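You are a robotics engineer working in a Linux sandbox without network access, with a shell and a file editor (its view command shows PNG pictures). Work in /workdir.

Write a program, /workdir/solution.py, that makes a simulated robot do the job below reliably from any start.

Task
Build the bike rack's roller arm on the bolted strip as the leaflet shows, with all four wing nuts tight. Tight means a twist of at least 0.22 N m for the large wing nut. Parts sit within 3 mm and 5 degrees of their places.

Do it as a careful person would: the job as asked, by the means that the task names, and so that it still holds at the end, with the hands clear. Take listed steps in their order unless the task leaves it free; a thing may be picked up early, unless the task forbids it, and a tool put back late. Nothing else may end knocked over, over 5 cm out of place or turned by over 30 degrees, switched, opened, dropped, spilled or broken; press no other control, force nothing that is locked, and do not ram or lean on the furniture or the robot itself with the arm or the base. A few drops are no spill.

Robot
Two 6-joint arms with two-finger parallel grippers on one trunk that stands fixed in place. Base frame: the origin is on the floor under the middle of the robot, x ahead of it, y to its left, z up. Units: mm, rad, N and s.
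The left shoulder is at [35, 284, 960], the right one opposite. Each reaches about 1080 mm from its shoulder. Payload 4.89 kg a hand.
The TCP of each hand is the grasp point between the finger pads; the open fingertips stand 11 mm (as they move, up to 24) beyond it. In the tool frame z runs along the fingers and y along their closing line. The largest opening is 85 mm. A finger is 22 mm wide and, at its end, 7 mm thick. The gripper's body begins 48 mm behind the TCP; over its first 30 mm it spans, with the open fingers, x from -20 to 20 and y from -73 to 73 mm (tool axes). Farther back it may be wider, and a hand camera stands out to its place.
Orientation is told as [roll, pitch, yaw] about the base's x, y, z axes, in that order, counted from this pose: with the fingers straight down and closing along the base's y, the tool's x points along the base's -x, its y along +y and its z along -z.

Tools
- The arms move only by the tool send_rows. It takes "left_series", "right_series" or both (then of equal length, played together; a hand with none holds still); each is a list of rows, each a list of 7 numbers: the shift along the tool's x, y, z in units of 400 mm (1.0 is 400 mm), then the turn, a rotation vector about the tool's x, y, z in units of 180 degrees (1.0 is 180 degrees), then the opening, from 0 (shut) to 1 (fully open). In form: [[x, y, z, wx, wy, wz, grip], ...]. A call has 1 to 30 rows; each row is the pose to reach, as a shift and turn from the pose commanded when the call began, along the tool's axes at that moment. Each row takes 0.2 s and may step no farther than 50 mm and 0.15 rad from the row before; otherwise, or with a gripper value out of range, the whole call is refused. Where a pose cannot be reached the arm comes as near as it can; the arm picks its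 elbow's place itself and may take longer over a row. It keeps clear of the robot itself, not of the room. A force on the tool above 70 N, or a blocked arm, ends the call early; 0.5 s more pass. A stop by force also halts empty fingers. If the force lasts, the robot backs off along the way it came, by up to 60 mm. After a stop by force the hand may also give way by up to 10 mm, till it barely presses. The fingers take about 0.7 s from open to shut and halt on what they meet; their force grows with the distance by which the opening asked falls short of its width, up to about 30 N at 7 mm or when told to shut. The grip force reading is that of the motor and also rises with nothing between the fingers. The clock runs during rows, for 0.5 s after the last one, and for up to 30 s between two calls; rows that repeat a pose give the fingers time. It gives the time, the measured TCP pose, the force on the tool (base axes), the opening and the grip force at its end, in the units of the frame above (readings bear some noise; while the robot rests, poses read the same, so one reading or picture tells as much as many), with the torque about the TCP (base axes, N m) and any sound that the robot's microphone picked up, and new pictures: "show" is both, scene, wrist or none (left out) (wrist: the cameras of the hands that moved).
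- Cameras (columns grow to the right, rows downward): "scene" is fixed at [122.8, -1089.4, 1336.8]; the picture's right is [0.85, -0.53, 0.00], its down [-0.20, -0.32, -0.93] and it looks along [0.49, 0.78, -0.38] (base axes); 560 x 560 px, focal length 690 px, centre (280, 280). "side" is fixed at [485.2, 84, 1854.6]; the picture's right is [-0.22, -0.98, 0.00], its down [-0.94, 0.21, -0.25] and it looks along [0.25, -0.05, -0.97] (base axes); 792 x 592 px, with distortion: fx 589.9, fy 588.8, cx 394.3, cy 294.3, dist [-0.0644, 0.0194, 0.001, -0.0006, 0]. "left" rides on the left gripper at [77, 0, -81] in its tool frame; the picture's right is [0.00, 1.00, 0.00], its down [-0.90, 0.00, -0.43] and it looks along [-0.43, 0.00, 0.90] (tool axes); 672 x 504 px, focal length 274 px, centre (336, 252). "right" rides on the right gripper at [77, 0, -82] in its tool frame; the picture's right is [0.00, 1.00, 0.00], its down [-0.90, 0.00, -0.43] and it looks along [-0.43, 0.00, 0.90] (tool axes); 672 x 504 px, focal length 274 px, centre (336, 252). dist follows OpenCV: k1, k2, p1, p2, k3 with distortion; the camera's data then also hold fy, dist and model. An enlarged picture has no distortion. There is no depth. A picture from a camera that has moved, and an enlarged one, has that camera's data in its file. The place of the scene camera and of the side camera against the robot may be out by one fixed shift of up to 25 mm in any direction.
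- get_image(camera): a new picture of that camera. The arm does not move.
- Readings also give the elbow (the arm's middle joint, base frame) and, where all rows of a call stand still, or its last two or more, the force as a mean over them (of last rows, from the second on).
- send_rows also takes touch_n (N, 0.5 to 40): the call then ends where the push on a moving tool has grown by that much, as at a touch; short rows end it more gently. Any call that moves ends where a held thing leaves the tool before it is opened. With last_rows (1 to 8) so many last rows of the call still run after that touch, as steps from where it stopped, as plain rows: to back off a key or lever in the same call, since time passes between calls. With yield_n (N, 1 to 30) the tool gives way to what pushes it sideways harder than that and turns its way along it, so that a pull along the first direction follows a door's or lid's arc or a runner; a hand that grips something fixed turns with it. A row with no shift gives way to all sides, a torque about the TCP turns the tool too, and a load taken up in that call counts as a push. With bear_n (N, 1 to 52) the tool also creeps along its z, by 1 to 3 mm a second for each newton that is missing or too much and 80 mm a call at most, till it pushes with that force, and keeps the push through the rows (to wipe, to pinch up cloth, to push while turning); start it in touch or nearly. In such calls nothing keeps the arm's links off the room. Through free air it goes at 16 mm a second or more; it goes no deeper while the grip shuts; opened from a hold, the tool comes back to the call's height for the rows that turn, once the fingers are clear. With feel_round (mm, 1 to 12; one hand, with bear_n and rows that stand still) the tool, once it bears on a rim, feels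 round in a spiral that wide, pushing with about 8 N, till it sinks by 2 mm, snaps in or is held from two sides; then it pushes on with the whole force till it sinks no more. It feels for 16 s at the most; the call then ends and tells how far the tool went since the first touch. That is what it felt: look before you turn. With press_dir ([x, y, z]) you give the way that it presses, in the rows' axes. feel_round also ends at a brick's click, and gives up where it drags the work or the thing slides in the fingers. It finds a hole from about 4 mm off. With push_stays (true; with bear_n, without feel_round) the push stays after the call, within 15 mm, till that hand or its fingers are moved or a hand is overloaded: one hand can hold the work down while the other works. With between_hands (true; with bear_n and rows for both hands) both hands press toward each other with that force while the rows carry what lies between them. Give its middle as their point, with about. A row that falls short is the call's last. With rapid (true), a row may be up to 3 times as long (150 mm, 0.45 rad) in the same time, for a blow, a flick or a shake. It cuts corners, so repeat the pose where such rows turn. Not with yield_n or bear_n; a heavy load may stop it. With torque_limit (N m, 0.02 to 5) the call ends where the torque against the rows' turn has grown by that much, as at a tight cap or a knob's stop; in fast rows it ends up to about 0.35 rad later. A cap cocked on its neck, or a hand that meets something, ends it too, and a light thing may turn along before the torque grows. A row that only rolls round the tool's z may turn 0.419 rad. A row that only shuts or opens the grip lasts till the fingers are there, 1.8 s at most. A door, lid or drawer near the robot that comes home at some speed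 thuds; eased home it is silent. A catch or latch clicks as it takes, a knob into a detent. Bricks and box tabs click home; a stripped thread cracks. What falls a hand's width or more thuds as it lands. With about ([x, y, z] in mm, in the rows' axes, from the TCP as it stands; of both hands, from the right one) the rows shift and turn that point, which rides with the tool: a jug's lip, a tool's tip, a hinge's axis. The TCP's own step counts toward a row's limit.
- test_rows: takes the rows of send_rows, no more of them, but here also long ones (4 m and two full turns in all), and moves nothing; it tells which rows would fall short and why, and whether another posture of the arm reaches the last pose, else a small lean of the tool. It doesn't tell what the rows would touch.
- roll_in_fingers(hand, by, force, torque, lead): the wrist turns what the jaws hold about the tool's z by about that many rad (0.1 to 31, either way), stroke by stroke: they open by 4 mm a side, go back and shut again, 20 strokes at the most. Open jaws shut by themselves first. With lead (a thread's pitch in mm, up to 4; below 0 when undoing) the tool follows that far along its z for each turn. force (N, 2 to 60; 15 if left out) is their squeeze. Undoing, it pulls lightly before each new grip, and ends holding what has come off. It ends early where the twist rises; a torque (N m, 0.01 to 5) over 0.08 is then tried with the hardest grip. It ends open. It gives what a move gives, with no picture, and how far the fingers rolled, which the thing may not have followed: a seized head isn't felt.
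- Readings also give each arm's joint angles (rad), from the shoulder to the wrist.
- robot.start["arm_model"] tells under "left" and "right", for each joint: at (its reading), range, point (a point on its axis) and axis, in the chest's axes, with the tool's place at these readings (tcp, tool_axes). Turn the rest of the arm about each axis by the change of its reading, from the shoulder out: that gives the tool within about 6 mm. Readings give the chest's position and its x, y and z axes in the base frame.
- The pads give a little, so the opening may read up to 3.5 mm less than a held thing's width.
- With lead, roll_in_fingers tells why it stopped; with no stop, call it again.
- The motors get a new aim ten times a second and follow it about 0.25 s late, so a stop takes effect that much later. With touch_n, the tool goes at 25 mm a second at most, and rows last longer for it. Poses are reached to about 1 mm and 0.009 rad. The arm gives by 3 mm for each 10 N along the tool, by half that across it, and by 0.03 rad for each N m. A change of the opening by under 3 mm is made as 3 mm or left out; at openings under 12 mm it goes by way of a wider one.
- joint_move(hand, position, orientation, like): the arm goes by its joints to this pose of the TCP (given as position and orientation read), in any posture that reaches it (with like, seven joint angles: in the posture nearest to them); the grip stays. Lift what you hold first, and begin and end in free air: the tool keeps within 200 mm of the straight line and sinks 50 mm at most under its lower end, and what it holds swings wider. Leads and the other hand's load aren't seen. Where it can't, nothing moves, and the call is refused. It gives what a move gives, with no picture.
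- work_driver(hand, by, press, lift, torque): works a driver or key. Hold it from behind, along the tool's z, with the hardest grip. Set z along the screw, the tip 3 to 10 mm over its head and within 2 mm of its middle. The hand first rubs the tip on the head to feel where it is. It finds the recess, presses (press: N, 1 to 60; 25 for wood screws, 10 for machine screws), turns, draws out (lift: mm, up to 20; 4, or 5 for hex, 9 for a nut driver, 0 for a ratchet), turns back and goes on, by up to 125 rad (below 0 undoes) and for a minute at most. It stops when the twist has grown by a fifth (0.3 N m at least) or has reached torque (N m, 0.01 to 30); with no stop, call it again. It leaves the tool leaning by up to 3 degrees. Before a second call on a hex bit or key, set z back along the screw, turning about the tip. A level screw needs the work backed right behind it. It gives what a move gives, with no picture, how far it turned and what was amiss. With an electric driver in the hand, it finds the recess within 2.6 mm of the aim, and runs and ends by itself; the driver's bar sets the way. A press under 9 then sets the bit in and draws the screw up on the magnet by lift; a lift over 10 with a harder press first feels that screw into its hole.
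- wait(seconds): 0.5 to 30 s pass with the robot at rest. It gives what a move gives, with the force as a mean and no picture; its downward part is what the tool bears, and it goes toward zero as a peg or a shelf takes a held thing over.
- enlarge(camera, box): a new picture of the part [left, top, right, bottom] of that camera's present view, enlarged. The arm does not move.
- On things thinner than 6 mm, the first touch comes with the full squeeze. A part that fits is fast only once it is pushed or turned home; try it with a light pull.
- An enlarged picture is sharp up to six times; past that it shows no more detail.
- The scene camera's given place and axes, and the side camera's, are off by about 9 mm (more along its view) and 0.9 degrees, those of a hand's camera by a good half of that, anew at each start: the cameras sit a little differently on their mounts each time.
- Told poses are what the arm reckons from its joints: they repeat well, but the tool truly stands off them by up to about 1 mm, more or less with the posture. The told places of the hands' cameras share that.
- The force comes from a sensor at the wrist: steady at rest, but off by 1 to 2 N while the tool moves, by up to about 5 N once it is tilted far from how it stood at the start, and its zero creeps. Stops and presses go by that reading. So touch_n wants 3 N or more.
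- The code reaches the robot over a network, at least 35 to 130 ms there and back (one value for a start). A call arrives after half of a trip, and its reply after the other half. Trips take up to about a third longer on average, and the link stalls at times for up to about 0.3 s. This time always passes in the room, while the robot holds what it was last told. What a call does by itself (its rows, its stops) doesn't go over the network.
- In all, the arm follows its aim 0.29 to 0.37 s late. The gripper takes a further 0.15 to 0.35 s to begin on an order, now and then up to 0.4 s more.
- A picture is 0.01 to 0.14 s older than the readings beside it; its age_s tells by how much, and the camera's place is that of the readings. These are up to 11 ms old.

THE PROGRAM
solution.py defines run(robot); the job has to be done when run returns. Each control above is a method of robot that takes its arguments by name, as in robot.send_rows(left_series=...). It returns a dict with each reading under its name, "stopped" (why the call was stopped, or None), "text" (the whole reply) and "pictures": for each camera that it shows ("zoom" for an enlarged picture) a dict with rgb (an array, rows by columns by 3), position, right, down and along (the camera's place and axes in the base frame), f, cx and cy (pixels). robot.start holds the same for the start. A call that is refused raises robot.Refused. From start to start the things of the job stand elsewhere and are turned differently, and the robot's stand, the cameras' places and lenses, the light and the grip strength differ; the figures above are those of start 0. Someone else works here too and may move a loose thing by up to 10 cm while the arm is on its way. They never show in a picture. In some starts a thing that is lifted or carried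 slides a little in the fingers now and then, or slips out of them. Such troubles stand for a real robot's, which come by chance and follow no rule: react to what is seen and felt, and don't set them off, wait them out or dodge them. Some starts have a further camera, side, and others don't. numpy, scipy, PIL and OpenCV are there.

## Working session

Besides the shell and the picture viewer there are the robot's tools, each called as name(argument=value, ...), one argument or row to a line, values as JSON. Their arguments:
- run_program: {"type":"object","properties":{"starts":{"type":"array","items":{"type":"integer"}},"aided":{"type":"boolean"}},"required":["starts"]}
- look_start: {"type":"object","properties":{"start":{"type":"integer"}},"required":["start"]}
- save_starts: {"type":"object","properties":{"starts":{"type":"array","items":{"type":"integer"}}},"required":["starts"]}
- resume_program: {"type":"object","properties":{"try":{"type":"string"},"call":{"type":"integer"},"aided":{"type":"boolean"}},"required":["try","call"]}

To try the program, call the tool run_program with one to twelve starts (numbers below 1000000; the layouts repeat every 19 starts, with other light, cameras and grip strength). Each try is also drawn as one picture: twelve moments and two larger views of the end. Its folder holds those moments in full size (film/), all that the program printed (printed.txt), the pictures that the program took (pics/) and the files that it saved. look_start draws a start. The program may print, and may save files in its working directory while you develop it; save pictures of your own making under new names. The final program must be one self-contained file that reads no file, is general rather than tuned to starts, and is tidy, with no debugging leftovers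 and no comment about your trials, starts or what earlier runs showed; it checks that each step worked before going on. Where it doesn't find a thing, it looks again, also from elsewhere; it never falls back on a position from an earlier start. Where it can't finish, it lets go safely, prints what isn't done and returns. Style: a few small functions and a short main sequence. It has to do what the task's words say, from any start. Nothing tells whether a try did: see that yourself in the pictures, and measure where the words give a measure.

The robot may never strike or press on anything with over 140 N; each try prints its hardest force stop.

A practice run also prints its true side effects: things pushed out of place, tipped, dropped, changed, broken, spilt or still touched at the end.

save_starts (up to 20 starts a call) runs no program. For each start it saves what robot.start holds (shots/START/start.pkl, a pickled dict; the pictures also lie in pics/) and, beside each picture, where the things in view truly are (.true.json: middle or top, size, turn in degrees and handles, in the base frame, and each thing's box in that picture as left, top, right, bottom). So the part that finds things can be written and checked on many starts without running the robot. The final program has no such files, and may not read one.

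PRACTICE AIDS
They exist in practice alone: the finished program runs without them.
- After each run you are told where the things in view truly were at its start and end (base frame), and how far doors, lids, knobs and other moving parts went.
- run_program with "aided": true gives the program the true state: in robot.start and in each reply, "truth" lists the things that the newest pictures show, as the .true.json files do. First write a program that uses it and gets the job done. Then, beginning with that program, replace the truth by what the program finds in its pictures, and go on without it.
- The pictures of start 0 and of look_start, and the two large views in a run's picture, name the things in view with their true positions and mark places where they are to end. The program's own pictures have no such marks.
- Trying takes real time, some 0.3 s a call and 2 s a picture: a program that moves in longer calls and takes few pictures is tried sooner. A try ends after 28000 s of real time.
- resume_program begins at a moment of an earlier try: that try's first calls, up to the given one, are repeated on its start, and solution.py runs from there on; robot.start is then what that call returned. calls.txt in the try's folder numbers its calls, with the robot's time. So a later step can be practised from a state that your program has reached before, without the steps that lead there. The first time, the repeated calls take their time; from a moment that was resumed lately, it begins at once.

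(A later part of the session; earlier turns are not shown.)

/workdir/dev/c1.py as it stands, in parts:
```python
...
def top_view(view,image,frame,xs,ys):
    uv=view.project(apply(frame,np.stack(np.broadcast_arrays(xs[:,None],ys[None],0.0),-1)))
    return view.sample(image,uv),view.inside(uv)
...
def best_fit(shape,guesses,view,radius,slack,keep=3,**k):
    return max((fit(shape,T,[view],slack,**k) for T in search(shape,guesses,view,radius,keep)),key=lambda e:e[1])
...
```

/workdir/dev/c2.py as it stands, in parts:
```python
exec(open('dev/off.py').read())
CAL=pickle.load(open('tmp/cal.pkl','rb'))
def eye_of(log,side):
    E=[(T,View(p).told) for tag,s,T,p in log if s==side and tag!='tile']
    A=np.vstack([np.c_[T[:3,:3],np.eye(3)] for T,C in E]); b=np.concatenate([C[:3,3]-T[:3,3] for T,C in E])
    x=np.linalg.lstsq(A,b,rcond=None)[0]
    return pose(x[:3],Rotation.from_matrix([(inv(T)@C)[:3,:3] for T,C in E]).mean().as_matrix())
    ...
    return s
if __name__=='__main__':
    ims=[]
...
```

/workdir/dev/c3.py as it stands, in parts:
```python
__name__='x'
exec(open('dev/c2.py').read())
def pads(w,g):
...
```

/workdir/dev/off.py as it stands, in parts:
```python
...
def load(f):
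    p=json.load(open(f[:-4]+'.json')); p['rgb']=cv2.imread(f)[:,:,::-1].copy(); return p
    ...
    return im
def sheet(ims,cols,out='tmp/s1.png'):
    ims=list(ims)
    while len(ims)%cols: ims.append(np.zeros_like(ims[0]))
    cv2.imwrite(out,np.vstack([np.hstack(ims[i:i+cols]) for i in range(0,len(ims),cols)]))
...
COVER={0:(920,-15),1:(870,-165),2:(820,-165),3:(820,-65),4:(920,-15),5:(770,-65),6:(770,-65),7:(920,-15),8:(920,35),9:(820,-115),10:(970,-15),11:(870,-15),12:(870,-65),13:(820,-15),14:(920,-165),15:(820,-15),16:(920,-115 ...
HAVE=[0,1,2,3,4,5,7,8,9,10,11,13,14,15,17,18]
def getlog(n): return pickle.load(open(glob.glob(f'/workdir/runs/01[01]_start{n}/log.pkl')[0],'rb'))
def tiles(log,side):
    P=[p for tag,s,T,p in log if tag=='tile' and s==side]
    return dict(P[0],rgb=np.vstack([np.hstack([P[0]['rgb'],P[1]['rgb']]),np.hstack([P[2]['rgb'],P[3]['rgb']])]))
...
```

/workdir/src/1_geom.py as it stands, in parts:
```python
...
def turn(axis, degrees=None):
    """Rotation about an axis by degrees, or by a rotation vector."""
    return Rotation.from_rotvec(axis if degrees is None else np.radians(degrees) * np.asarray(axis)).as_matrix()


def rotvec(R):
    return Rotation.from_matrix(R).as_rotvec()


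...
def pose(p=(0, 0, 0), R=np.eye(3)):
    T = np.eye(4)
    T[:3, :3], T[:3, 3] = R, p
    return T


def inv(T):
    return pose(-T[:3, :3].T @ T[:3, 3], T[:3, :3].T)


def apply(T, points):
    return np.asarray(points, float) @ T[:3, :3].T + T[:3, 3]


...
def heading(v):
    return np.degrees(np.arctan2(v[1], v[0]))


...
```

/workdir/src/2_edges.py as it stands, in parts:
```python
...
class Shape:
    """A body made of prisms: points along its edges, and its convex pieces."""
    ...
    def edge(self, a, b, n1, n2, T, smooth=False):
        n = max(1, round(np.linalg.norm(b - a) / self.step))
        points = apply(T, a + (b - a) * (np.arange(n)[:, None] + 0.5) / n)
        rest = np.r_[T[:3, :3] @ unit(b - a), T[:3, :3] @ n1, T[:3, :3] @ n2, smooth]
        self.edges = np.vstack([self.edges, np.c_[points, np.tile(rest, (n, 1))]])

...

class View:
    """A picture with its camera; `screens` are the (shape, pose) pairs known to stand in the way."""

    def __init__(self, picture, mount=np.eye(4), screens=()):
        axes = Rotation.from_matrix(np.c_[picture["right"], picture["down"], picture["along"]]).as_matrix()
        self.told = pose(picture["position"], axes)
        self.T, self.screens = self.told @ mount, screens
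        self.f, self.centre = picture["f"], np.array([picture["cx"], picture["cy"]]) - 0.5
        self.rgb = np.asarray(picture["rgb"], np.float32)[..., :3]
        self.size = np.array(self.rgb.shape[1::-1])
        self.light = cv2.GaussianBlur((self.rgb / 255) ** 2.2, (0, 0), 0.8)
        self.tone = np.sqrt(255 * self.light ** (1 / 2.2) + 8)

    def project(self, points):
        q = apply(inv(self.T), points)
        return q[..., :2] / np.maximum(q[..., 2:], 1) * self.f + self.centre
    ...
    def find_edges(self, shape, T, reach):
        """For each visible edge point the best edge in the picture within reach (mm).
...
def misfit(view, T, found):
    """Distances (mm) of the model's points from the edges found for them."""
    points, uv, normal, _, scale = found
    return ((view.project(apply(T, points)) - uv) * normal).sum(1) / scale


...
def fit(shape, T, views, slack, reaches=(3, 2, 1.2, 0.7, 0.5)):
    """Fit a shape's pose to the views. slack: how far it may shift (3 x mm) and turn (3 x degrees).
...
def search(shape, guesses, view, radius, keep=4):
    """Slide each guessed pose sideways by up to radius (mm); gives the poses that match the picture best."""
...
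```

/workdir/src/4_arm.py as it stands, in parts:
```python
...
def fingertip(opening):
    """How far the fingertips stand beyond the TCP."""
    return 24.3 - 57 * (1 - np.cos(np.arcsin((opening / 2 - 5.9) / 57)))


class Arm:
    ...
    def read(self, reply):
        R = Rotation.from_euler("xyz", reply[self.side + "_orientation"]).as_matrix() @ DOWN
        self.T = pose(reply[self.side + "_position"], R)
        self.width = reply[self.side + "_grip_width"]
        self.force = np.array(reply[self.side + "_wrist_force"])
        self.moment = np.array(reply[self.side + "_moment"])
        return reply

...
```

```bash
cd /workdir; cat > dev/c4.py <<'E'
__name__='x'
exec(open('dev/c2.py').read())
def segs(g):
    xf,tip,bev,th,c,L=g
    return [((-xf,0,-30),(-xf,0,-5)),((-6,0,tip),(6,0,tip)),((11,bev,-35),(11,bev,-6)),((11,th,-12),(11,th,-6)),((10,1.5,c),(10,6,c)),((11,1.5,-L),(11,6,-L))]
def pads(w,g):
    s=Shape(1.0)
    for sg in (1,-1):
        for a,b in segs(g):
            a,b=((np.array(p)+[0,w/2,fingertip(w)])*[1,sg,1] for p in (a,b)); s.edge(a,b,X,X,np.eye(4))
    s.corners=[s.edges[:,:3]]
    return s
D=[]; w=85.1
for n in HAVE:
    log=getlog(n)
    for side in ('left','right'):
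        E0=eye_of(log,side); E=E0@CAL[n,side][0]
        V=[View(p) for tag,s,T,p in log if s==side and tag in('cal','half')][::2]
        for v in V: v.T=E; v.rgb=None; v.tone=None
        D.append(V)
g=np.array([10.5,-.3,1.3,6.5,-2,37.5]); P=[np.eye(4)]*len(D)
for it,reach in enumerate((1.2,0.9,0.7,0.5,0.5)):
    S=pads(w,g); F=[[v.find_edges(S,T,reach) for v in V] for V,T in zip(D,P)]
    def res(g):
        pts=pads(w,g).edges[:,:3]
        return np.concatenate([misfit(v,T,(pts,)+f[1:])*np.sqrt(f[3]) for V,T,FF in zip(D,P,F) for v,f in zip(V,FF) if len(f[0])==len(pts)])
    r=least_squares(res,g,loss='cauchy',f_scale=.3); g=r.x; S=pads(w,g)
    R=[fit(S,T,V,[2,2,2,1,1,1],(1,.7,.5)) for V,T in zip(D,P)]
    X6=np.array([np.r_[T[:3,3],np.degrees(rotvec(T[:3,:3])),s] for T,s in R]); print(g,np.median(abs(r.fun)).round(3),X6.mean(0),X6.std(0))
    P=[pose(x[:3],turn(np.radians(x[3:6]))) for x in X6-X6.mean(0)]
np.save('tmp/padg.npy',g)
E
python3 dev/c4.py
```

```text
[10.62 -0.13  1.69  6.75 -1.75 37.3 ] 0.162 [ 0.06 -0.07 -0.08 -0.02 -0.09  0.07  0.93] [0.21 0.19 0.52 0.05 0.06 0.28 0.02]
[10.53 -0.2   1.74  6.78 -1.76 37.26] 0.079 [-0.   -0.07 -0.02 -0.03 -0.03  0.07  0.93] [0.21 0.19 0.52 0.05 0.06 0.28 0.02]
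[10.52 -0.22  1.74  6.78 -1.77 37.25] 0.076 [-0.   -0.07 -0.01 -0.03 -0.02  0.06  0.93] [0.21 0.19 0.52 0.05 0.06 0.28 0.02]
[10.52 -0.22  1.74  6.78 -1.77 37.25] 0.076 [-0.   -0.07 -0.01 -0.03 -0.02  0.06  0.93] [0.21 0.19 0.52 0.05 0.06 0.28 0.02]
[10.52 -0.22  1.74  6.78 -1.77 37.25] 0.076 [-0.   -0.07 -0.01 -0.03 -0.02  0.06  0.93] [0.21 0.19 0.52 0.05 0.06 0.28 0.02]
```

```bash
cd /workdir
python3 - <<'E'
s=open('src/2_edges.py').read()
s=s.replace('''    """A picture with its camera; `screens` are the (shape, pose) pairs known to stand in the way."""

    def __init__(self, picture, mount=np.eye(4), screens=()):
        axes = Rotation.from_matrix(np.c_[picture["right"], picture["down"], picture["along"]]).as_matrix()
        self.told = pose(picture["position"], axes)
        self.T, self.screens = self.told @ mount, screens
''','''    """A picture with its camera's pose; `screens` are the (shape, pose) pairs known to stand in the way."""

    def __init__(self, picture, T, screens=()):
        self.T, self.screens = T, list(screens)
''')
s=s.replace('''class View:''','''def told_pose(picture):
    axes = np.c_[picture["right"], picture["down"], picture["along"]]
    return pose(picture["position"], Rotation.from_matrix(axes).as_matrix())


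class View:''')
s+='''def best_fit(shape, guesses, view, radius, slack, keep=3):
    fits = [fit(shape, T, [view], slack) for T in search(shape, guesses, view, radius, keep)]
    return max(fits, key=lambda entry: entry[1], default=(guesses[0], 0.0))


'''
open('src/2_edges.py','w').write(s)
E
cat > dev/c5.py <<'E'
exec(open('dev/off.py').read())
import time
PAD_EDGES = [((-10.5, 0, -30), (-10.5, 0, -5)), ((-6, 0, -0.2), (6, 0, -0.2)), ((11, 1.75, -35), (11, 1.75, -6)),
             ((11, 6.8, -12), (11, 6.8, -6)), ((10, 1.5, -1.75), (10, 6, -1.75)), ((11, 1.5, -37.25), (11, 6, -37.25))]
def pads(w):
    s=Shape(1.0)
    for sg in (1,-1):
        for a,b in (np.array(PAD_EDGES)+[0,w/2,fingertip(w)])*[1,sg,1]: s.edge(a,b,X,X,np.eye(4))
    s.corners=[s.edges[:,:3]]
    return s
def cal(p,E0):
    return best_fit(pads(85.1),[pose([0,0,z],turn(Z,a)) for z in range(-18,19,3) for a in (-1.5,0,1.5)],View(p,E0),16,[4,4,6,2,2,2],4)
if __name__=='__main__':
  out={}
  for n in HAVE:
    log=getlog(n); st=pickle.load(open(f'shots/{n}/start.pkl','rb'))
    for side in ('left','right'):
        E=[(T,p) for tag,s,T,p in log if s==side and tag!='tile']; E0=inv(E[-1][0])@told_pose(E[-1][1]); t0=time.time()
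        R=[cal(p,E0) for p in [st['pictures'][side]]+[p for T,p in E]]; t=(time.time()-t0)/len(R)
        P=np.array([np.r_[apply(T,[0,0,10]),np.degrees(rotvec(T[:3,:3]))] for T,s in R]); d=abs(P-np.median(P,0))
        print(n,side[0],np.array([s for T,s in R]),d[:,:3].max().round(2),d[:,3:].max().round(2),end=' | ' if side=='left' else f' {t:.2f}\n')
        out[n,side]=E0,inv(max(R,key=lambda r:r[1])[0])@E0
  pickle.dump(out,open('tmp/eye.pkl','wb'))
E
python3 dev/c5.py
```

```text
0 l [0.96 0.96 0.95 0.95 0.94 0.96 0.95] 0.07 0.14 | 0 r [0.96 0.92 0.96 0.88 0.93 0.97] 0.08 0.09 0.09
1 l [0.95 0.95 0.96 0.93 0.9  0.97 0.95] 0.13 0.13 | 1 r [0.94 0.93 0.91 0.91 0.94 0.95] 0.07 0.12 0.08
2 l [0.92 0.96 0.93 0.88 0.92 0.98 0.96] 0.06 0.1 | 2 r [0.93 0.94 0.91 0.86 0.93 0.94] 0.05 0.08 0.08
3 l [0.92 0.96 0.93 0.9  0.93 0.93 0.92] 0.07 0.13 | 3 r [0.95 0.92 0.94 0.9  0.93 0.95] 0.08 0.12 0.08
4 l [0.94 0.96 0.95 0.96 0.91 0.97 0.96] 0.11 0.11 | 4 r [0.95 0.93 0.96 0.94 0.95 0.96] 0.08 0.07 0.08
5 l [0.95 0.97 0.93 0.85 0.93 0.95 0.95] 0.04 0.11 | 5 r [0.97 0.95 0.95 0.91 0.93 0.96] 0.03 0.1 0.08
7 l [0.89 0.93 0.97 0.92 0.94 0.96 0.95] 0.06 0.07 | 7 r [0.96 0.91 0.95 0.88 0.95 0.97] 0.09 0.09 0.09
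8 l [0.95 0.91 0.95 0.94 0.94 0.96 0.95] 0.04 0.09 | 8 r [0.96 0.94 0.94 0.94 0.93 0.96] 0.05 0.08 0.08
9 l [0.88 0.95 0.93 0.9  0.92 0.97 0.96] 0.1 0.09 | 9 r [0.95 0.89 0.92 0.88 0.95 0.93] 0.05 0.07 0.10
10 l [0.94 0.96 0.97 0.94 0.93 0.96 0.97] 0.06 0.11 | 10 r [0.96 0.94 0.95 0.91 0.92 0.92] 0.06 0.11 0.09
11 l [0.92 0.94 0.94 0.93 0.92 0.95 0.95] 0.06 0.08 | 11 r [0.93 0.98 0.96 0.94 0.97 0.97] 0.05 0.1 0.09
13 l [0.9  0.95 0.9  0.93 0.84 0.95 0.89] 0.08 0.12 | 13 r [0.91 0.95 0.95 0.91 0.93 0.93] 0.03 0.06 0.09
14 l [0.95 0.93 0.91 0.96 0.93 0.96 0.92] 0.09 0.15 | 14 r [0.93 0.97 0.93 0.92 0.96 0.96] 0.05 0.09 0.09
15 l [0.95 0.94 0.97 0.95 0.93 0.96 0.94] 0.03 0.07 | 15 r [0.96 0.93 0.92 0.93 0.92 0.95] 0.03 0.08 0.09
17 l [0.9  0.92 0.91 0.93 0.91 0.96 0.94] 0.08 0.18 | 17 r [0.94 0.93 0.89 0.86 0.93 0.92] 0.08 0.09 0.09
18 l [0.96 0.94 0.93 0.95 0.88 0.97 0.94] 0.08 0.13 | 18 r [0.91 0.96 0.96 0.87 0.94 0.95] 0.06 0.1 0.09
```

```bash
cd /workdir; cat >> dev/off.py <<'E'
EYE=pickle.load(open('/workdir/tmp/eye.pkl','rb'))
def logview(n,side,T,p):
    E0,E=EYE[n,side]; return View(p,pose(T[:3,3],told_pose(p)[:3,:3]@E0[:3,:3].T)@E)
def survey_view(n,side,log=None):
    log=log or getlog(n); T=[T for tag,s,T,p in log if s==side and tag=='tile'][0]; return logview(n,side,T,tiles(log,side))
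E
cat > tmp/t.py <<'E'
__name__='x'
exec(open('dev/c1.py').read())
def grid(im,xs,ys,st=20):
    for t in range(-700,700,st):
        i=int(round((t-xs[0])/(xs[1]-xs[0]))); j=int(round((t-ys[0])/(ys[1]-ys[0])))
        if 0<=i<len(xs): cv2.line(im,(0,i),(12,i),(255,0,255),1); cv2.putText(im,str(t),(14,i+4),0,.35,(255,255,0))
        if 0<=j<len(ys):
            cv2.line(im,(j,0),(j,12),(255,0,255),1); cv2.putText(im,str(t),(j-12,24),0,.35,(255,255,0))
            for u in range(-700,700,st):
                i=int(round((u-xs[0])/(xs[1]-xs[0]))); cv2.circle(im,(j,i),1,(255,0,255),-1)
    return im
n=11; log=getlog(n); c=pose(np.array([*COVER[n],752.])-[100,0,0]); ims=[]
for side,y0 in (('right',-560),('left',20)):
    v=survey_view(n,side,log); B,s=best_fit(BOTH,[c],v,8,[3,3,4,.1,.1,1]); print((B-c)[:3,3],heading(B[:,0]),s)
    xs,ys=np.arange(-250,190,.62),np.arange(y0,y0+540,.62)
    ims.append(grid(np.ascontiguousarray(top_view(v,v.rgb,B,xs,ys)[0][:,:,::-1].astype(np.uint8)),xs,ys))
R=[]
for side,k in (('left',1),('right',1)):
    T,p=[(T,p) for tag,s,T,p in log if s==side and tag=='cal'][0 if side=='left' else 0]; v=logview(n,side,T,p); B,s=best_fit(BOTH,[c],v,8,[3,3,4,.1,.1,1])
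    xs,ys=np.arange(-40,400,.62)[:710],np.arange(-270,270,.62)
    R.append((v,B))
def leaf(v,B,x0,phi): return top_view(v,v.rgb,B@pose([x0,0,-12],turn(Y,phi-90)),np.arange(-20,330,.8),np.arange(-300,300,.8))[0]
best=max((np.corrcoef(*[leaf(v,B,x0,phi)[40:200,160:590].mean(2).ravel() for v,B in R])[0,1],x0,phi) for x0 in range(120,150,2) for phi in range(10,40,1)); print(best)
im=np.ascontiguousarray(leaf(*R[0],*best[1:])[:,:,::-1].astype(np.uint8)); grid(im,np.arange(-20,330,.8),np.arange(-300,300,.8),40)
T,p=[(T,p) for tag,s,T,p in log if tag=='over'][0]; im2=np.ascontiguousarray(leaf(logview(n,'left',T,p),R[0][1],*best[1:])[:,:,::-1].astype(np.uint8)); grid(im2,np.arange(-20,330,.8),np.arange(-300,300,.8),40)
a=np.hstack(ims); b=np.hstack([im,im2]); b=np.pad(b,((0,0),(0,a.shape[1]-b.shape[1]),(0,0))); cv2.imwrite('tmp/s1.png',np.vstack([a,b]))
E
python3 tmp/t.py
```

```text
[-0.93  0.12 -1.59] 0.0057605509508852565 0.7908199487120562
[ 0.53  1.33 -0.5 ] 0.21295631841075216 0.7341746345187204
(np.float64(0.7850669766503371), 140, 20)
```

View /workdir/tmp/s1.png

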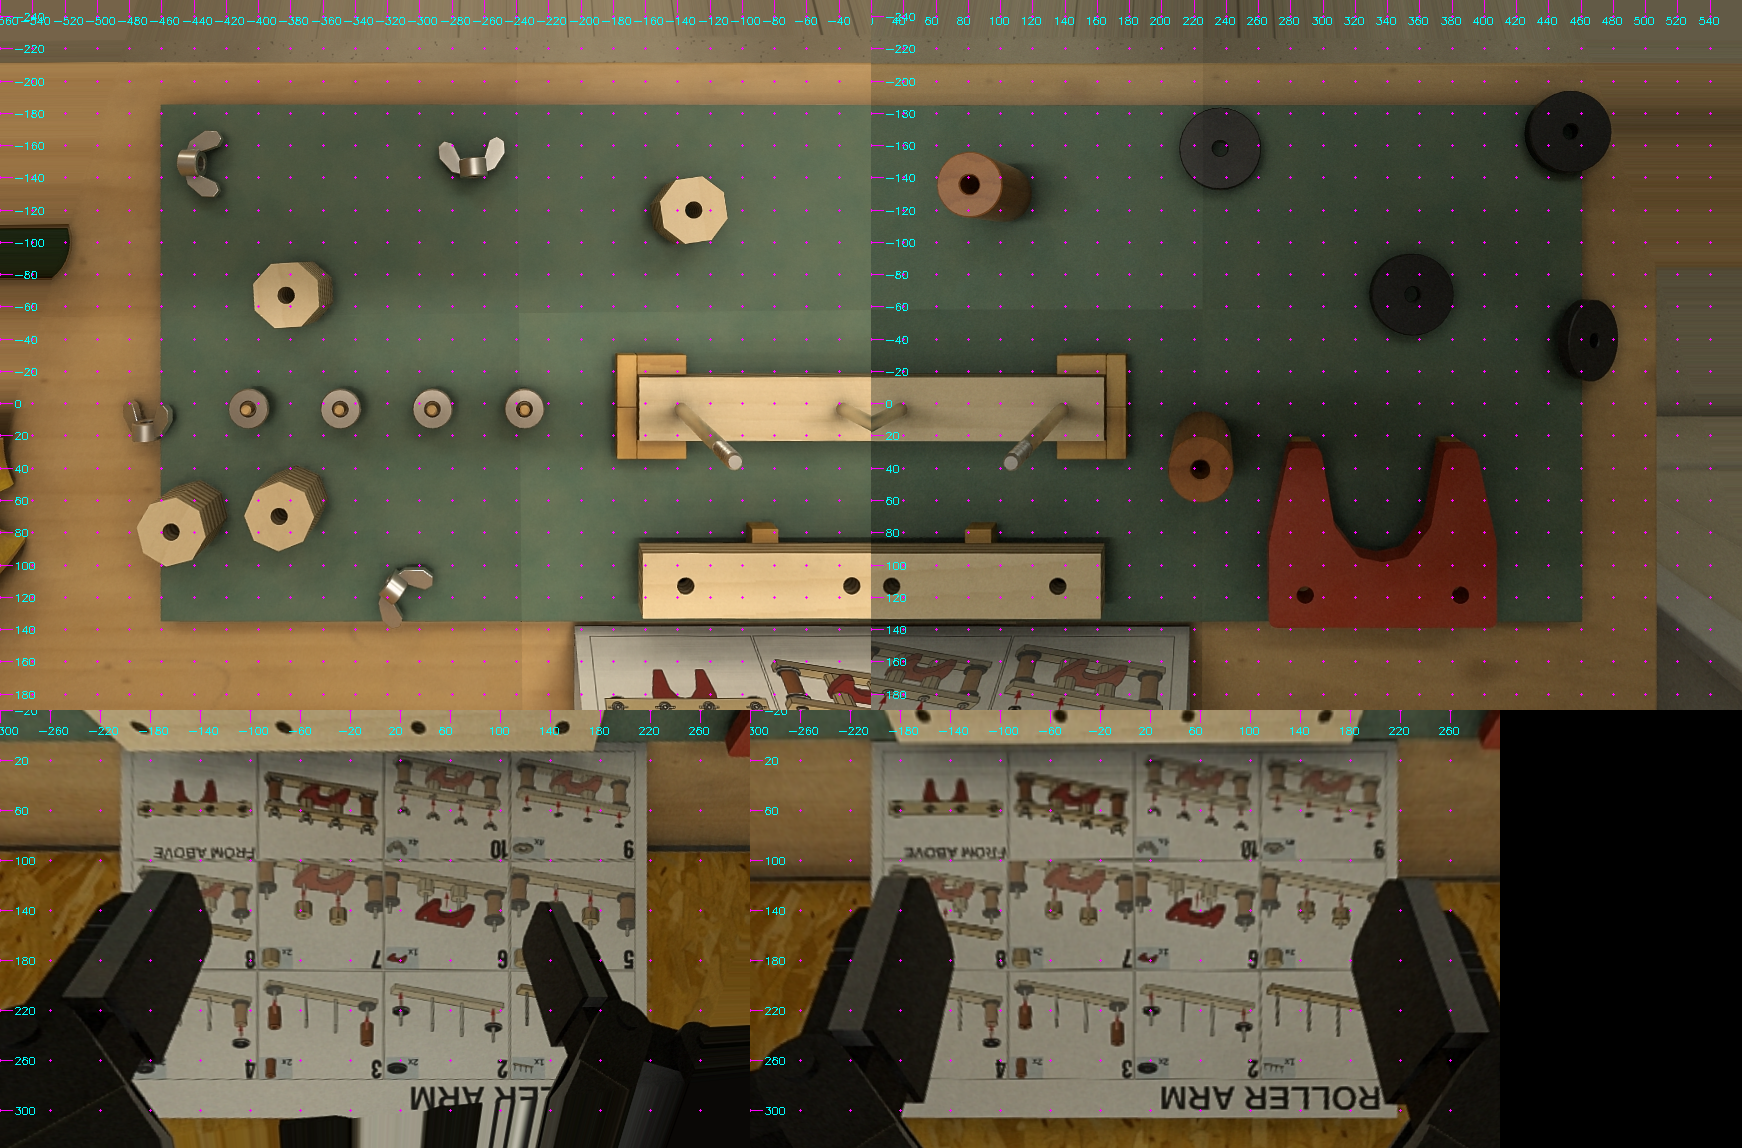

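```bash
cd /workdir; ls -la . src dev | head -100
```

```text
.:
total 64
drwxr-xr-x  9 agent agent  4096 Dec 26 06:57 .
drwxr-xr-x 22 root  root   4096 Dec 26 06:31 ..
drwxr-xr-x  2 agent agent  4096 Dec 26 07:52 dev
drwxr-xr-x  2 agent agent  4096 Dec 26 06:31 pics
drwxr-xr-x 28 agent agent  4096 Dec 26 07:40 runs
drwxr-xr-x 21 agent agent  4096 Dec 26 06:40 shots
-rw-r--r--  1 agent agent 18970 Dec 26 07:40 solution.py
drwxr-xr-x  2 agent agent  4096 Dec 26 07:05 src
drwxr-xr-x  3 agent agent  4096 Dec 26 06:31 start0
drwxr-xr-x  2 agent agent  4096 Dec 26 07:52 tmp

dev:
total 104
drwxr-xr-x 2 agent agent 4096 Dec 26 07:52 .
drwxr-xr-x 9 agent agent 4096 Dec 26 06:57 ..
-rw-r--r-- 1 agent agent 2357 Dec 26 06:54 ba.py
-rw-r--r-- 1 agent agent 1842 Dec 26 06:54 ba2.py
-rw-r--r-- 1 agent agent 1814 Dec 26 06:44 base0.py
-rw-r--r-- 1 agent agent 3385 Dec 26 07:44 c1.py
-rw-r--r-- 1 agent agent 1261 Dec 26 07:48 c2.py
-rw-r--r-- 1 agent agent 1784 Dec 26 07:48 c3.py
-rw-r--r-- 1 agent agent 1500 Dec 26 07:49 c4.py
-rw-r--r-- 1 agent agent 1353 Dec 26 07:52 c5.py
-rw-r--r-- 1 agent agent  347 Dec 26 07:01 cal5.py
-rw-r--r-- 1 agent agent 1918 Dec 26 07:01 e1.py
-rw-r--r-- 1 agent agent 1378 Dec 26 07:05 e2.py
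-rw-r--r-- 1 agent agent 2351 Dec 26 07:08 e3.py
-rw-r--r-- 1 agent agent 1389 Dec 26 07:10 e4.py
-rw-r--r-- 1 agent agent 2059 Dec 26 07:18 e5.py
-rw-r--r-- 1 agent agent 2127 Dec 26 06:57 geo1.py
-rw-r--r-- 1 agent agent 4626 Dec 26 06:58 geo2.py
-rw-r--r-- 1 agent agent  389 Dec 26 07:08 hack.py
-rwxr-xr-x 1 agent agent  188 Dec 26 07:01 mk.sh
-rw-r--r-- 1 agent agent 2411 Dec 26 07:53 off.py
-rw-r--r-- 1 agent agent 1492 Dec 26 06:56 rect.py
-rw-r--r-- 1 agent agent 1415 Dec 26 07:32 s1.py
-rw-r--r-- 1 agent agent  741 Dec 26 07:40 s2.py
-rw-r--r-- 1 agent agent  683 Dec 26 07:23 t1.py

src:
total 36
drwxr-xr-x 2 agent agent 4096 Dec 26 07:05 .
drwxr-xr-x 9 agent agent 4096 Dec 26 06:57 ..
-rw-r--r-- 1 agent agent 1203 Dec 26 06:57 1_geom.py
-rw-r--r-- 1 agent agent 9974 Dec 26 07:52 2_edges.py
-rw-r--r-- 1 agent agent 1624 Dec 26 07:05 3_parts.py
-rw-r--r-- 1 agent agent 6337 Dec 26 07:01 4_arm.py
```

```bash
cd /workdir; cat src/1_geom.py src/2_edges.py
```

```text
import itertools

import cv2
import numpy as np
from scipy.optimize import least_squares
from scipy.spatial.transform import Rotation

# ---------------------------------------------------------------- poses (4 x 4, mm)

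X, Y, Z = np.eye(3)


def unit(v):
    return v / np.linalg.norm(v, axis=-1, keepdims=True)


def turn(axis, degrees=None):
    """Rotation about an axis by degrees, or by a rotation vector."""
    return Rotation.from_rotvec(axis if degrees is None else np.radians(degrees) * np.asarray(axis)).as_matrix()


def rotvec(R):
    return Rotation.from_matrix(R).as_rotvec()


def swing(a, b):
    """The shortest rotation that takes direction a to direction b."""
    return Rotation.align_vectors([b], [a])[0].as_matrix()


def pose(p=(0, 0, 0), R=np.eye(3)):
    T = np.eye(4)
    T[:3, :3], T[:3, 3] = R, p
    return T


def inv(T):
    return pose(-T[:3, :3].T @ T[:3, 3], T[:3, :3].T)


def apply(T, points):
    return np.asarray(points, float) @ T[:3, :3].T + T[:3, 3]


def shifted(T, by):
    return pose(T[:3, 3] + by, T[:3, :3])


def heading(v):
    return np.degrees(np.arctan2(v[1], v[0]))


def lean_of(T):
    return np.degrees(np.arccos(np.clip(abs(T[2, 2]), 0, 1)))


# ---------------------------------------------------------------- edge models and their fit to pictures

def ring(radius, n=40, at=(0, 0)):
    a = (np.arange(n) + 0.5) * 2 * np.pi / n
    return np.c_[np.cos(a), np.sin(a)] * radius + at


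def rectangle(dx, dy):
    return np.array([[dx, -dy], [dx, dy], [-dx, dy], [-dx, -dy]], float)


def mirrored(half):
    """A whole outline from its half on the side of positive y."""
    half = np.array(half, float)
    return np.vstack([half, [(x, -y) for x, y in half[::-1] if y]])


class Shape:
    """A body made of prisms: points along its edges, and its convex pieces."""

    def __init__(self, step=1.5):
        self.step, self.hulls, self.corners = step, [], []
        self.edges = np.zeros((0, 13))  # point, tangent, both face normals, seen only in outline

    def edge(self, a, b, n1, n2, T, smooth=False):
        n = max(1, round(np.linalg.norm(b - a) / self.step))
        points = apply(T, a + (b - a) * (np.arange(n)[:, None] + 0.5) / n)
        rest = np.r_[T[:3, :3] @ unit(b - a), T[:3, :3] @ n1, T[:3, :3] @ n2, smooth]
        self.edges = np.vstack([self.edges, np.c_[points, np.tile(rest, (n, 1))]])

    def prism(self, outline, z0, z1, T=np.eye(4), convex=True, bevel=0.0):
        flat = np.c_[outline, np.zeros(len(outline))]
        following = np.roll(flat, -1, 0)
        normals = unit(np.cross(following - flat, Z))
        for a, b, n, before in zip(flat, following, normals, np.roll(normals, 1, 0)):
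            self.edge(a + (z1 - bevel) * Z, b + (z1 - bevel) * Z, n, Z, T)
            self.edge(a + (z0 + bevel) * Z, b + (z0 + bevel) * Z, n, -Z, T)
            self.edge(a + (z0 + bevel) * Z, a + (z1 - bevel) * Z, n, before, T, smooth=True)
        self.corners.append(apply(T, np.vstack([flat + z0 * Z, flat + z1 * Z])))
        if convex:
            N = np.vstack([normals, Z, -Z]) @ T[:3, :3].T
            self.hulls.append((N, np.r_[(normals * flat).sum(1), z1, -z0] + N @ T[:3, 3]))
        return self

    def hole(self, radius, z0, z1, at=(0, 0)):
        rim = np.c_[ring(radius, 24, at), np.zeros(24)]
        for a, b in zip(rim, np.roll(rim, -1, 0)):
            self.edge(a + z1 * Z, b + z1 * Z, Z, Z, np.eye(4))
            self.edge(a + z0 * Z, b + z0 * Z, -Z, -Z, np.eye(4))
        return self

    def hides(self, points, eye, margin):
        """Which points lie behind the body, grown by margin, as seen from eye."""
        hidden = np.zeros(len(points), bool)
        for N, d in self.hulls:
            rate, room = (eye - points) @ N.T, d + margin - points @ N.T
            t = room / np.where(abs(rate) < 1e-9, 1e-9, rate)
            hidden |= np.where(rate < 0, t, 0).max(1).clip(0) < np.where(rate >= 0, t, 1).min(1)
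        return hidden


def told_pose(picture):
    axes = np.c_[picture["right"], picture["down"], picture["along"]]
    return pose(picture["position"], Rotation.from_matrix(axes).as_matrix())


class View:
    """A picture with its camera's pose; `screens` are the (shape, pose) pairs known to stand in the way."""

    def __init__(self, picture, T, screens=()):
        self.T, self.screens = T, list(screens)
        self.f, self.centre = picture["f"], np.array([picture["cx"], picture["cy"]]) - 0.5
        self.rgb = np.asarray(picture["rgb"], np.float32)[..., :3]
        self.size = np.array(self.rgb.shape[1::-1])
        self.light = cv2.GaussianBlur((self.rgb / 255) ** 2.2, (0, 0), 0.8)
        self.tone = np.sqrt(255 * self.light ** (1 / 2.2) + 8)

    def project(self, points):
        q = apply(inv(self.T), points)
        return q[..., :2] / np.maximum(q[..., 2:], 1) * self.f + self.centre

    def inside(self, uv, border=3):
        return ((uv > border) & (uv < self.size - 1 - border)).all(-1)

    def sample(self, image, uv):
        uv = uv.astype(np.float32)
        return cv2.remap(image, uv[..., 0], uv[..., 1], cv2.INTER_LINEAR, borderMode=cv2.BORDER_REPLICATE)

    def screened(self, points, margin=1.0):
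        hidden = ~self.inside(self.project(points))
        for shape, T in self.screens:
            hidden |= shape.hides(apply(inv(T), points), apply(inv(T), self.T[:3, 3]), margin)
        return hidden

    def visible_edges(self, shape, T):
        """The shape's edge points that can be seen, their pixels and the normals there."""
        eye, e = apply(inv(T), self.T[:3, 3]), shape.edges
        front1, front2 = (((eye - e[:, :3]) * e[:, k:k + 3]).sum(1) > 0 for k in (6, 9))
        e = e[np.where(e[:, 12] > 0, front1 ^ front2, front1 | front2)]
        e = e[~shape.hides(e[:, :3], eye, -0.25) & ~self.screened(apply(T, e[:, :3]))]
        uv = self.project(apply(T, e[:, :3]))
        along = unit(self.project(apply(T, e[:, :3] + 0.1 * e[:, 3:6])) - uv + 1e-9)
        return e[:, :3], uv, along[:, ::-1] * [1, -1]

    def find_edges(self, shape, T, reach):
        """For each visible edge point the best edge in the picture within reach (mm).

        Gives the points, the pixels found, the normals, the edges' clearness (0 to 1) and pixels per mm."""
        points, uv, normal = self.visible_edges(shape, T)
        if not len(points):
            return points, uv, normal, np.zeros(0), 1.0
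        scale = self.f / np.median(apply(inv(self.T) @ T, points)[:, 2])
        span = max(reach * scale, 1.5)
        s = np.arange(-int(span) - 2, int(span) + 3)
        line = uv[:, None] + s[None, :, None] * normal[:, None]
        profile = sum(self.sample(self.light, line + k * normal[:, None, ::-1] * [1, -1]) for k in (-2, 0, 2)) / 3
        profile *= 3.6 * (profile.mean(1, keepdims=True) + 0.003) ** -0.77
        slope = np.linalg.norm(profile[:, 2:] - profile[:, :-2], axis=2)
        left, mid, right, s = slope[:, :-2], slope[:, 1:-1], slope[:, 2:], s[2:-2]
        clear = np.where((mid >= left) & (mid > right), mid ** 2 / (mid ** 2 + 0.5 ** 2), 0)
        best = (clear * np.exp(-(s / span) ** 2)).argmax(1)
        a, b, c, clear = (v[np.arange(len(best)), best] for v in (left, mid, right, clear))
        offset = s[best] + np.clip(0.5 * (c - a) / np.maximum(2 * b - a - c, 1e-6), -0.5, 0.5)
        return points, uv + offset[:, None] * normal, normal, clear, scale


def misfit(view, T, found):
    """Distances (mm) of the model's points from the edges found for them."""
    points, uv, normal, _, scale = found
    return ((view.project(apply(T, points)) - uv) * normal).sum(1) / scale


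def nudged(T, x):
    return pose(T[:3, 3] + x[:3], turn(x[3:]) @ T[:3, :3])


def fit(shape, T, views, slack, reaches=(3, 2, 1.2, 0.7, 0.5)):
    """Fit a shape's pose to the views. slack: how far it may shift (3 x mm) and turn (3 x degrees).

    Gives the pose and the share of the shape's edges that the pictures bear out."""
    sigma, x = np.r_[slack[:3], np.radians(slack[3:])] + 1e-6, np.zeros(6)
    steps, share = np.diag([0.1] * 3 + [0.002] * 3), 0.0
    for reach in reaches:
        found = [view.find_edges(shape, nudged(T, x), reach) for view in views]
        clear = np.concatenate([f[3] for f in found])
        if len(clear) < 12:
            return T, 0.0

        def errors(at):
            return np.concatenate([misfit(v, nudged(T, at), f) for v, f in zip(views, found)])

        e = errors(x)
        J = np.stack([(errors(x + d) - e) / d.sum() for d in steps], 1)
        dx = np.zeros(6)
        for width in (1, 0.5, 0.3):
            w = clear / (1 + ((e + J @ dx) / (width * reach)) ** 2) ** 2 / (0.5 * reach) ** 2
            dx = -np.linalg.solve(J.T * w @ J + np.diag(sigma ** -2), J.T * w @ e + x / sigma ** 2)
        x += dx
        tolerance = max(0.25, 0.7 / min(f[4] for f in found if len(f[0])))
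        share = np.mean(clear * np.exp(-0.5 * ((e + J @ dx) / tolerance) ** 2))
    return nudged(T, x), share


def search(shape, guesses, view, radius, keep=4):
    """Slide each guessed pose sideways by up to radius (mm); gives the poses that match the picture best."""
    camera, corners = inv(view.T), apply(guesses[0], np.vstack(shape.corners))
    scale = view.f / max(apply(camera, corners.mean(0))[2], 30)
    box = view.project(corners)
    margin = 1.3 * scale * (radius + 25)
    low = np.clip(box.min(0) - margin, 0, view.size - 20).astype(int)
    high = np.clip(box.max(0) + margin, low + 20, view.size).astype(int)
    k = min(1.0, 1.5 / scale)
    tone = cv2.resize(view.tone[low[1]:high[1], low[0]:high[0]], None, fx=k, fy=k, interpolation=cv2.INTER_AREA)
    tone = cv2.GaussianBlur(tone, (0, 0), 0.6)
    g = (cv2.Sobel(tone, cv2.CV_32F, 1, 0) + 1j * cv2.Sobel(tone, cv2.CV_32F, 0, 1)) / 4
    field = (g * g).sum(2) / ((abs(g) ** 2).sum(2) + 0.7 ** 2)
    field = cv2.GaussianBlur(np.dstack([field.real, field.imag]).astype(np.float32), (0, 0), 1.2)
    ticks = np.arange(-(radius // 1.3), radius // 1.3 + 1) * 1.3
    shifts = np.array([(x, y, 0) for x in ticks for y in ticks if np.hypot(x, y) <= radius + 0.6])
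    ranked = []
    for T in guesses:
        points, _, normal = view.visible_edges(shape, T)
        if len(points) < 12:
            continue
        some = np.linspace(0, len(points) - 1, min(len(points), 60 + len(points) // 5)).astype(int)
        doubled = (normal[some] @ [1, 1j]) ** 2
        weight = np.exp(3 * (doubled[:, None] / doubled).real).sum(1) ** -0.5  # rare directions count more
        q = (apply(camera @ T, points[some]) + (shifts @ camera[:3, :3].T)[:, None]).astype(np.float32)
        seen = view.sample(field, (q[..., :2] / q[..., 2:] * view.f + view.centre - low + 0.5) * k - 0.5)
        match = (seen[..., 0] * doubled.real + seen[..., 1] * doubled.imag) @ weight / weight.sum()
        ranked.append((match.max(), shifted(T, shifts[match.argmax()])))
    return [T for _, T in sorted(ranked, key=lambda entry: -entry[0])[:keep]]


def best_fit(shape, guesses, view, radius, slack, keep=3):
    fits = [fit(shape, T, [view], slack) for T in search(shape, guesses, view, radius, keep)]
    return max(fits, key=lambda entry: entry[1], default=(guesses[0], 0.0))
```

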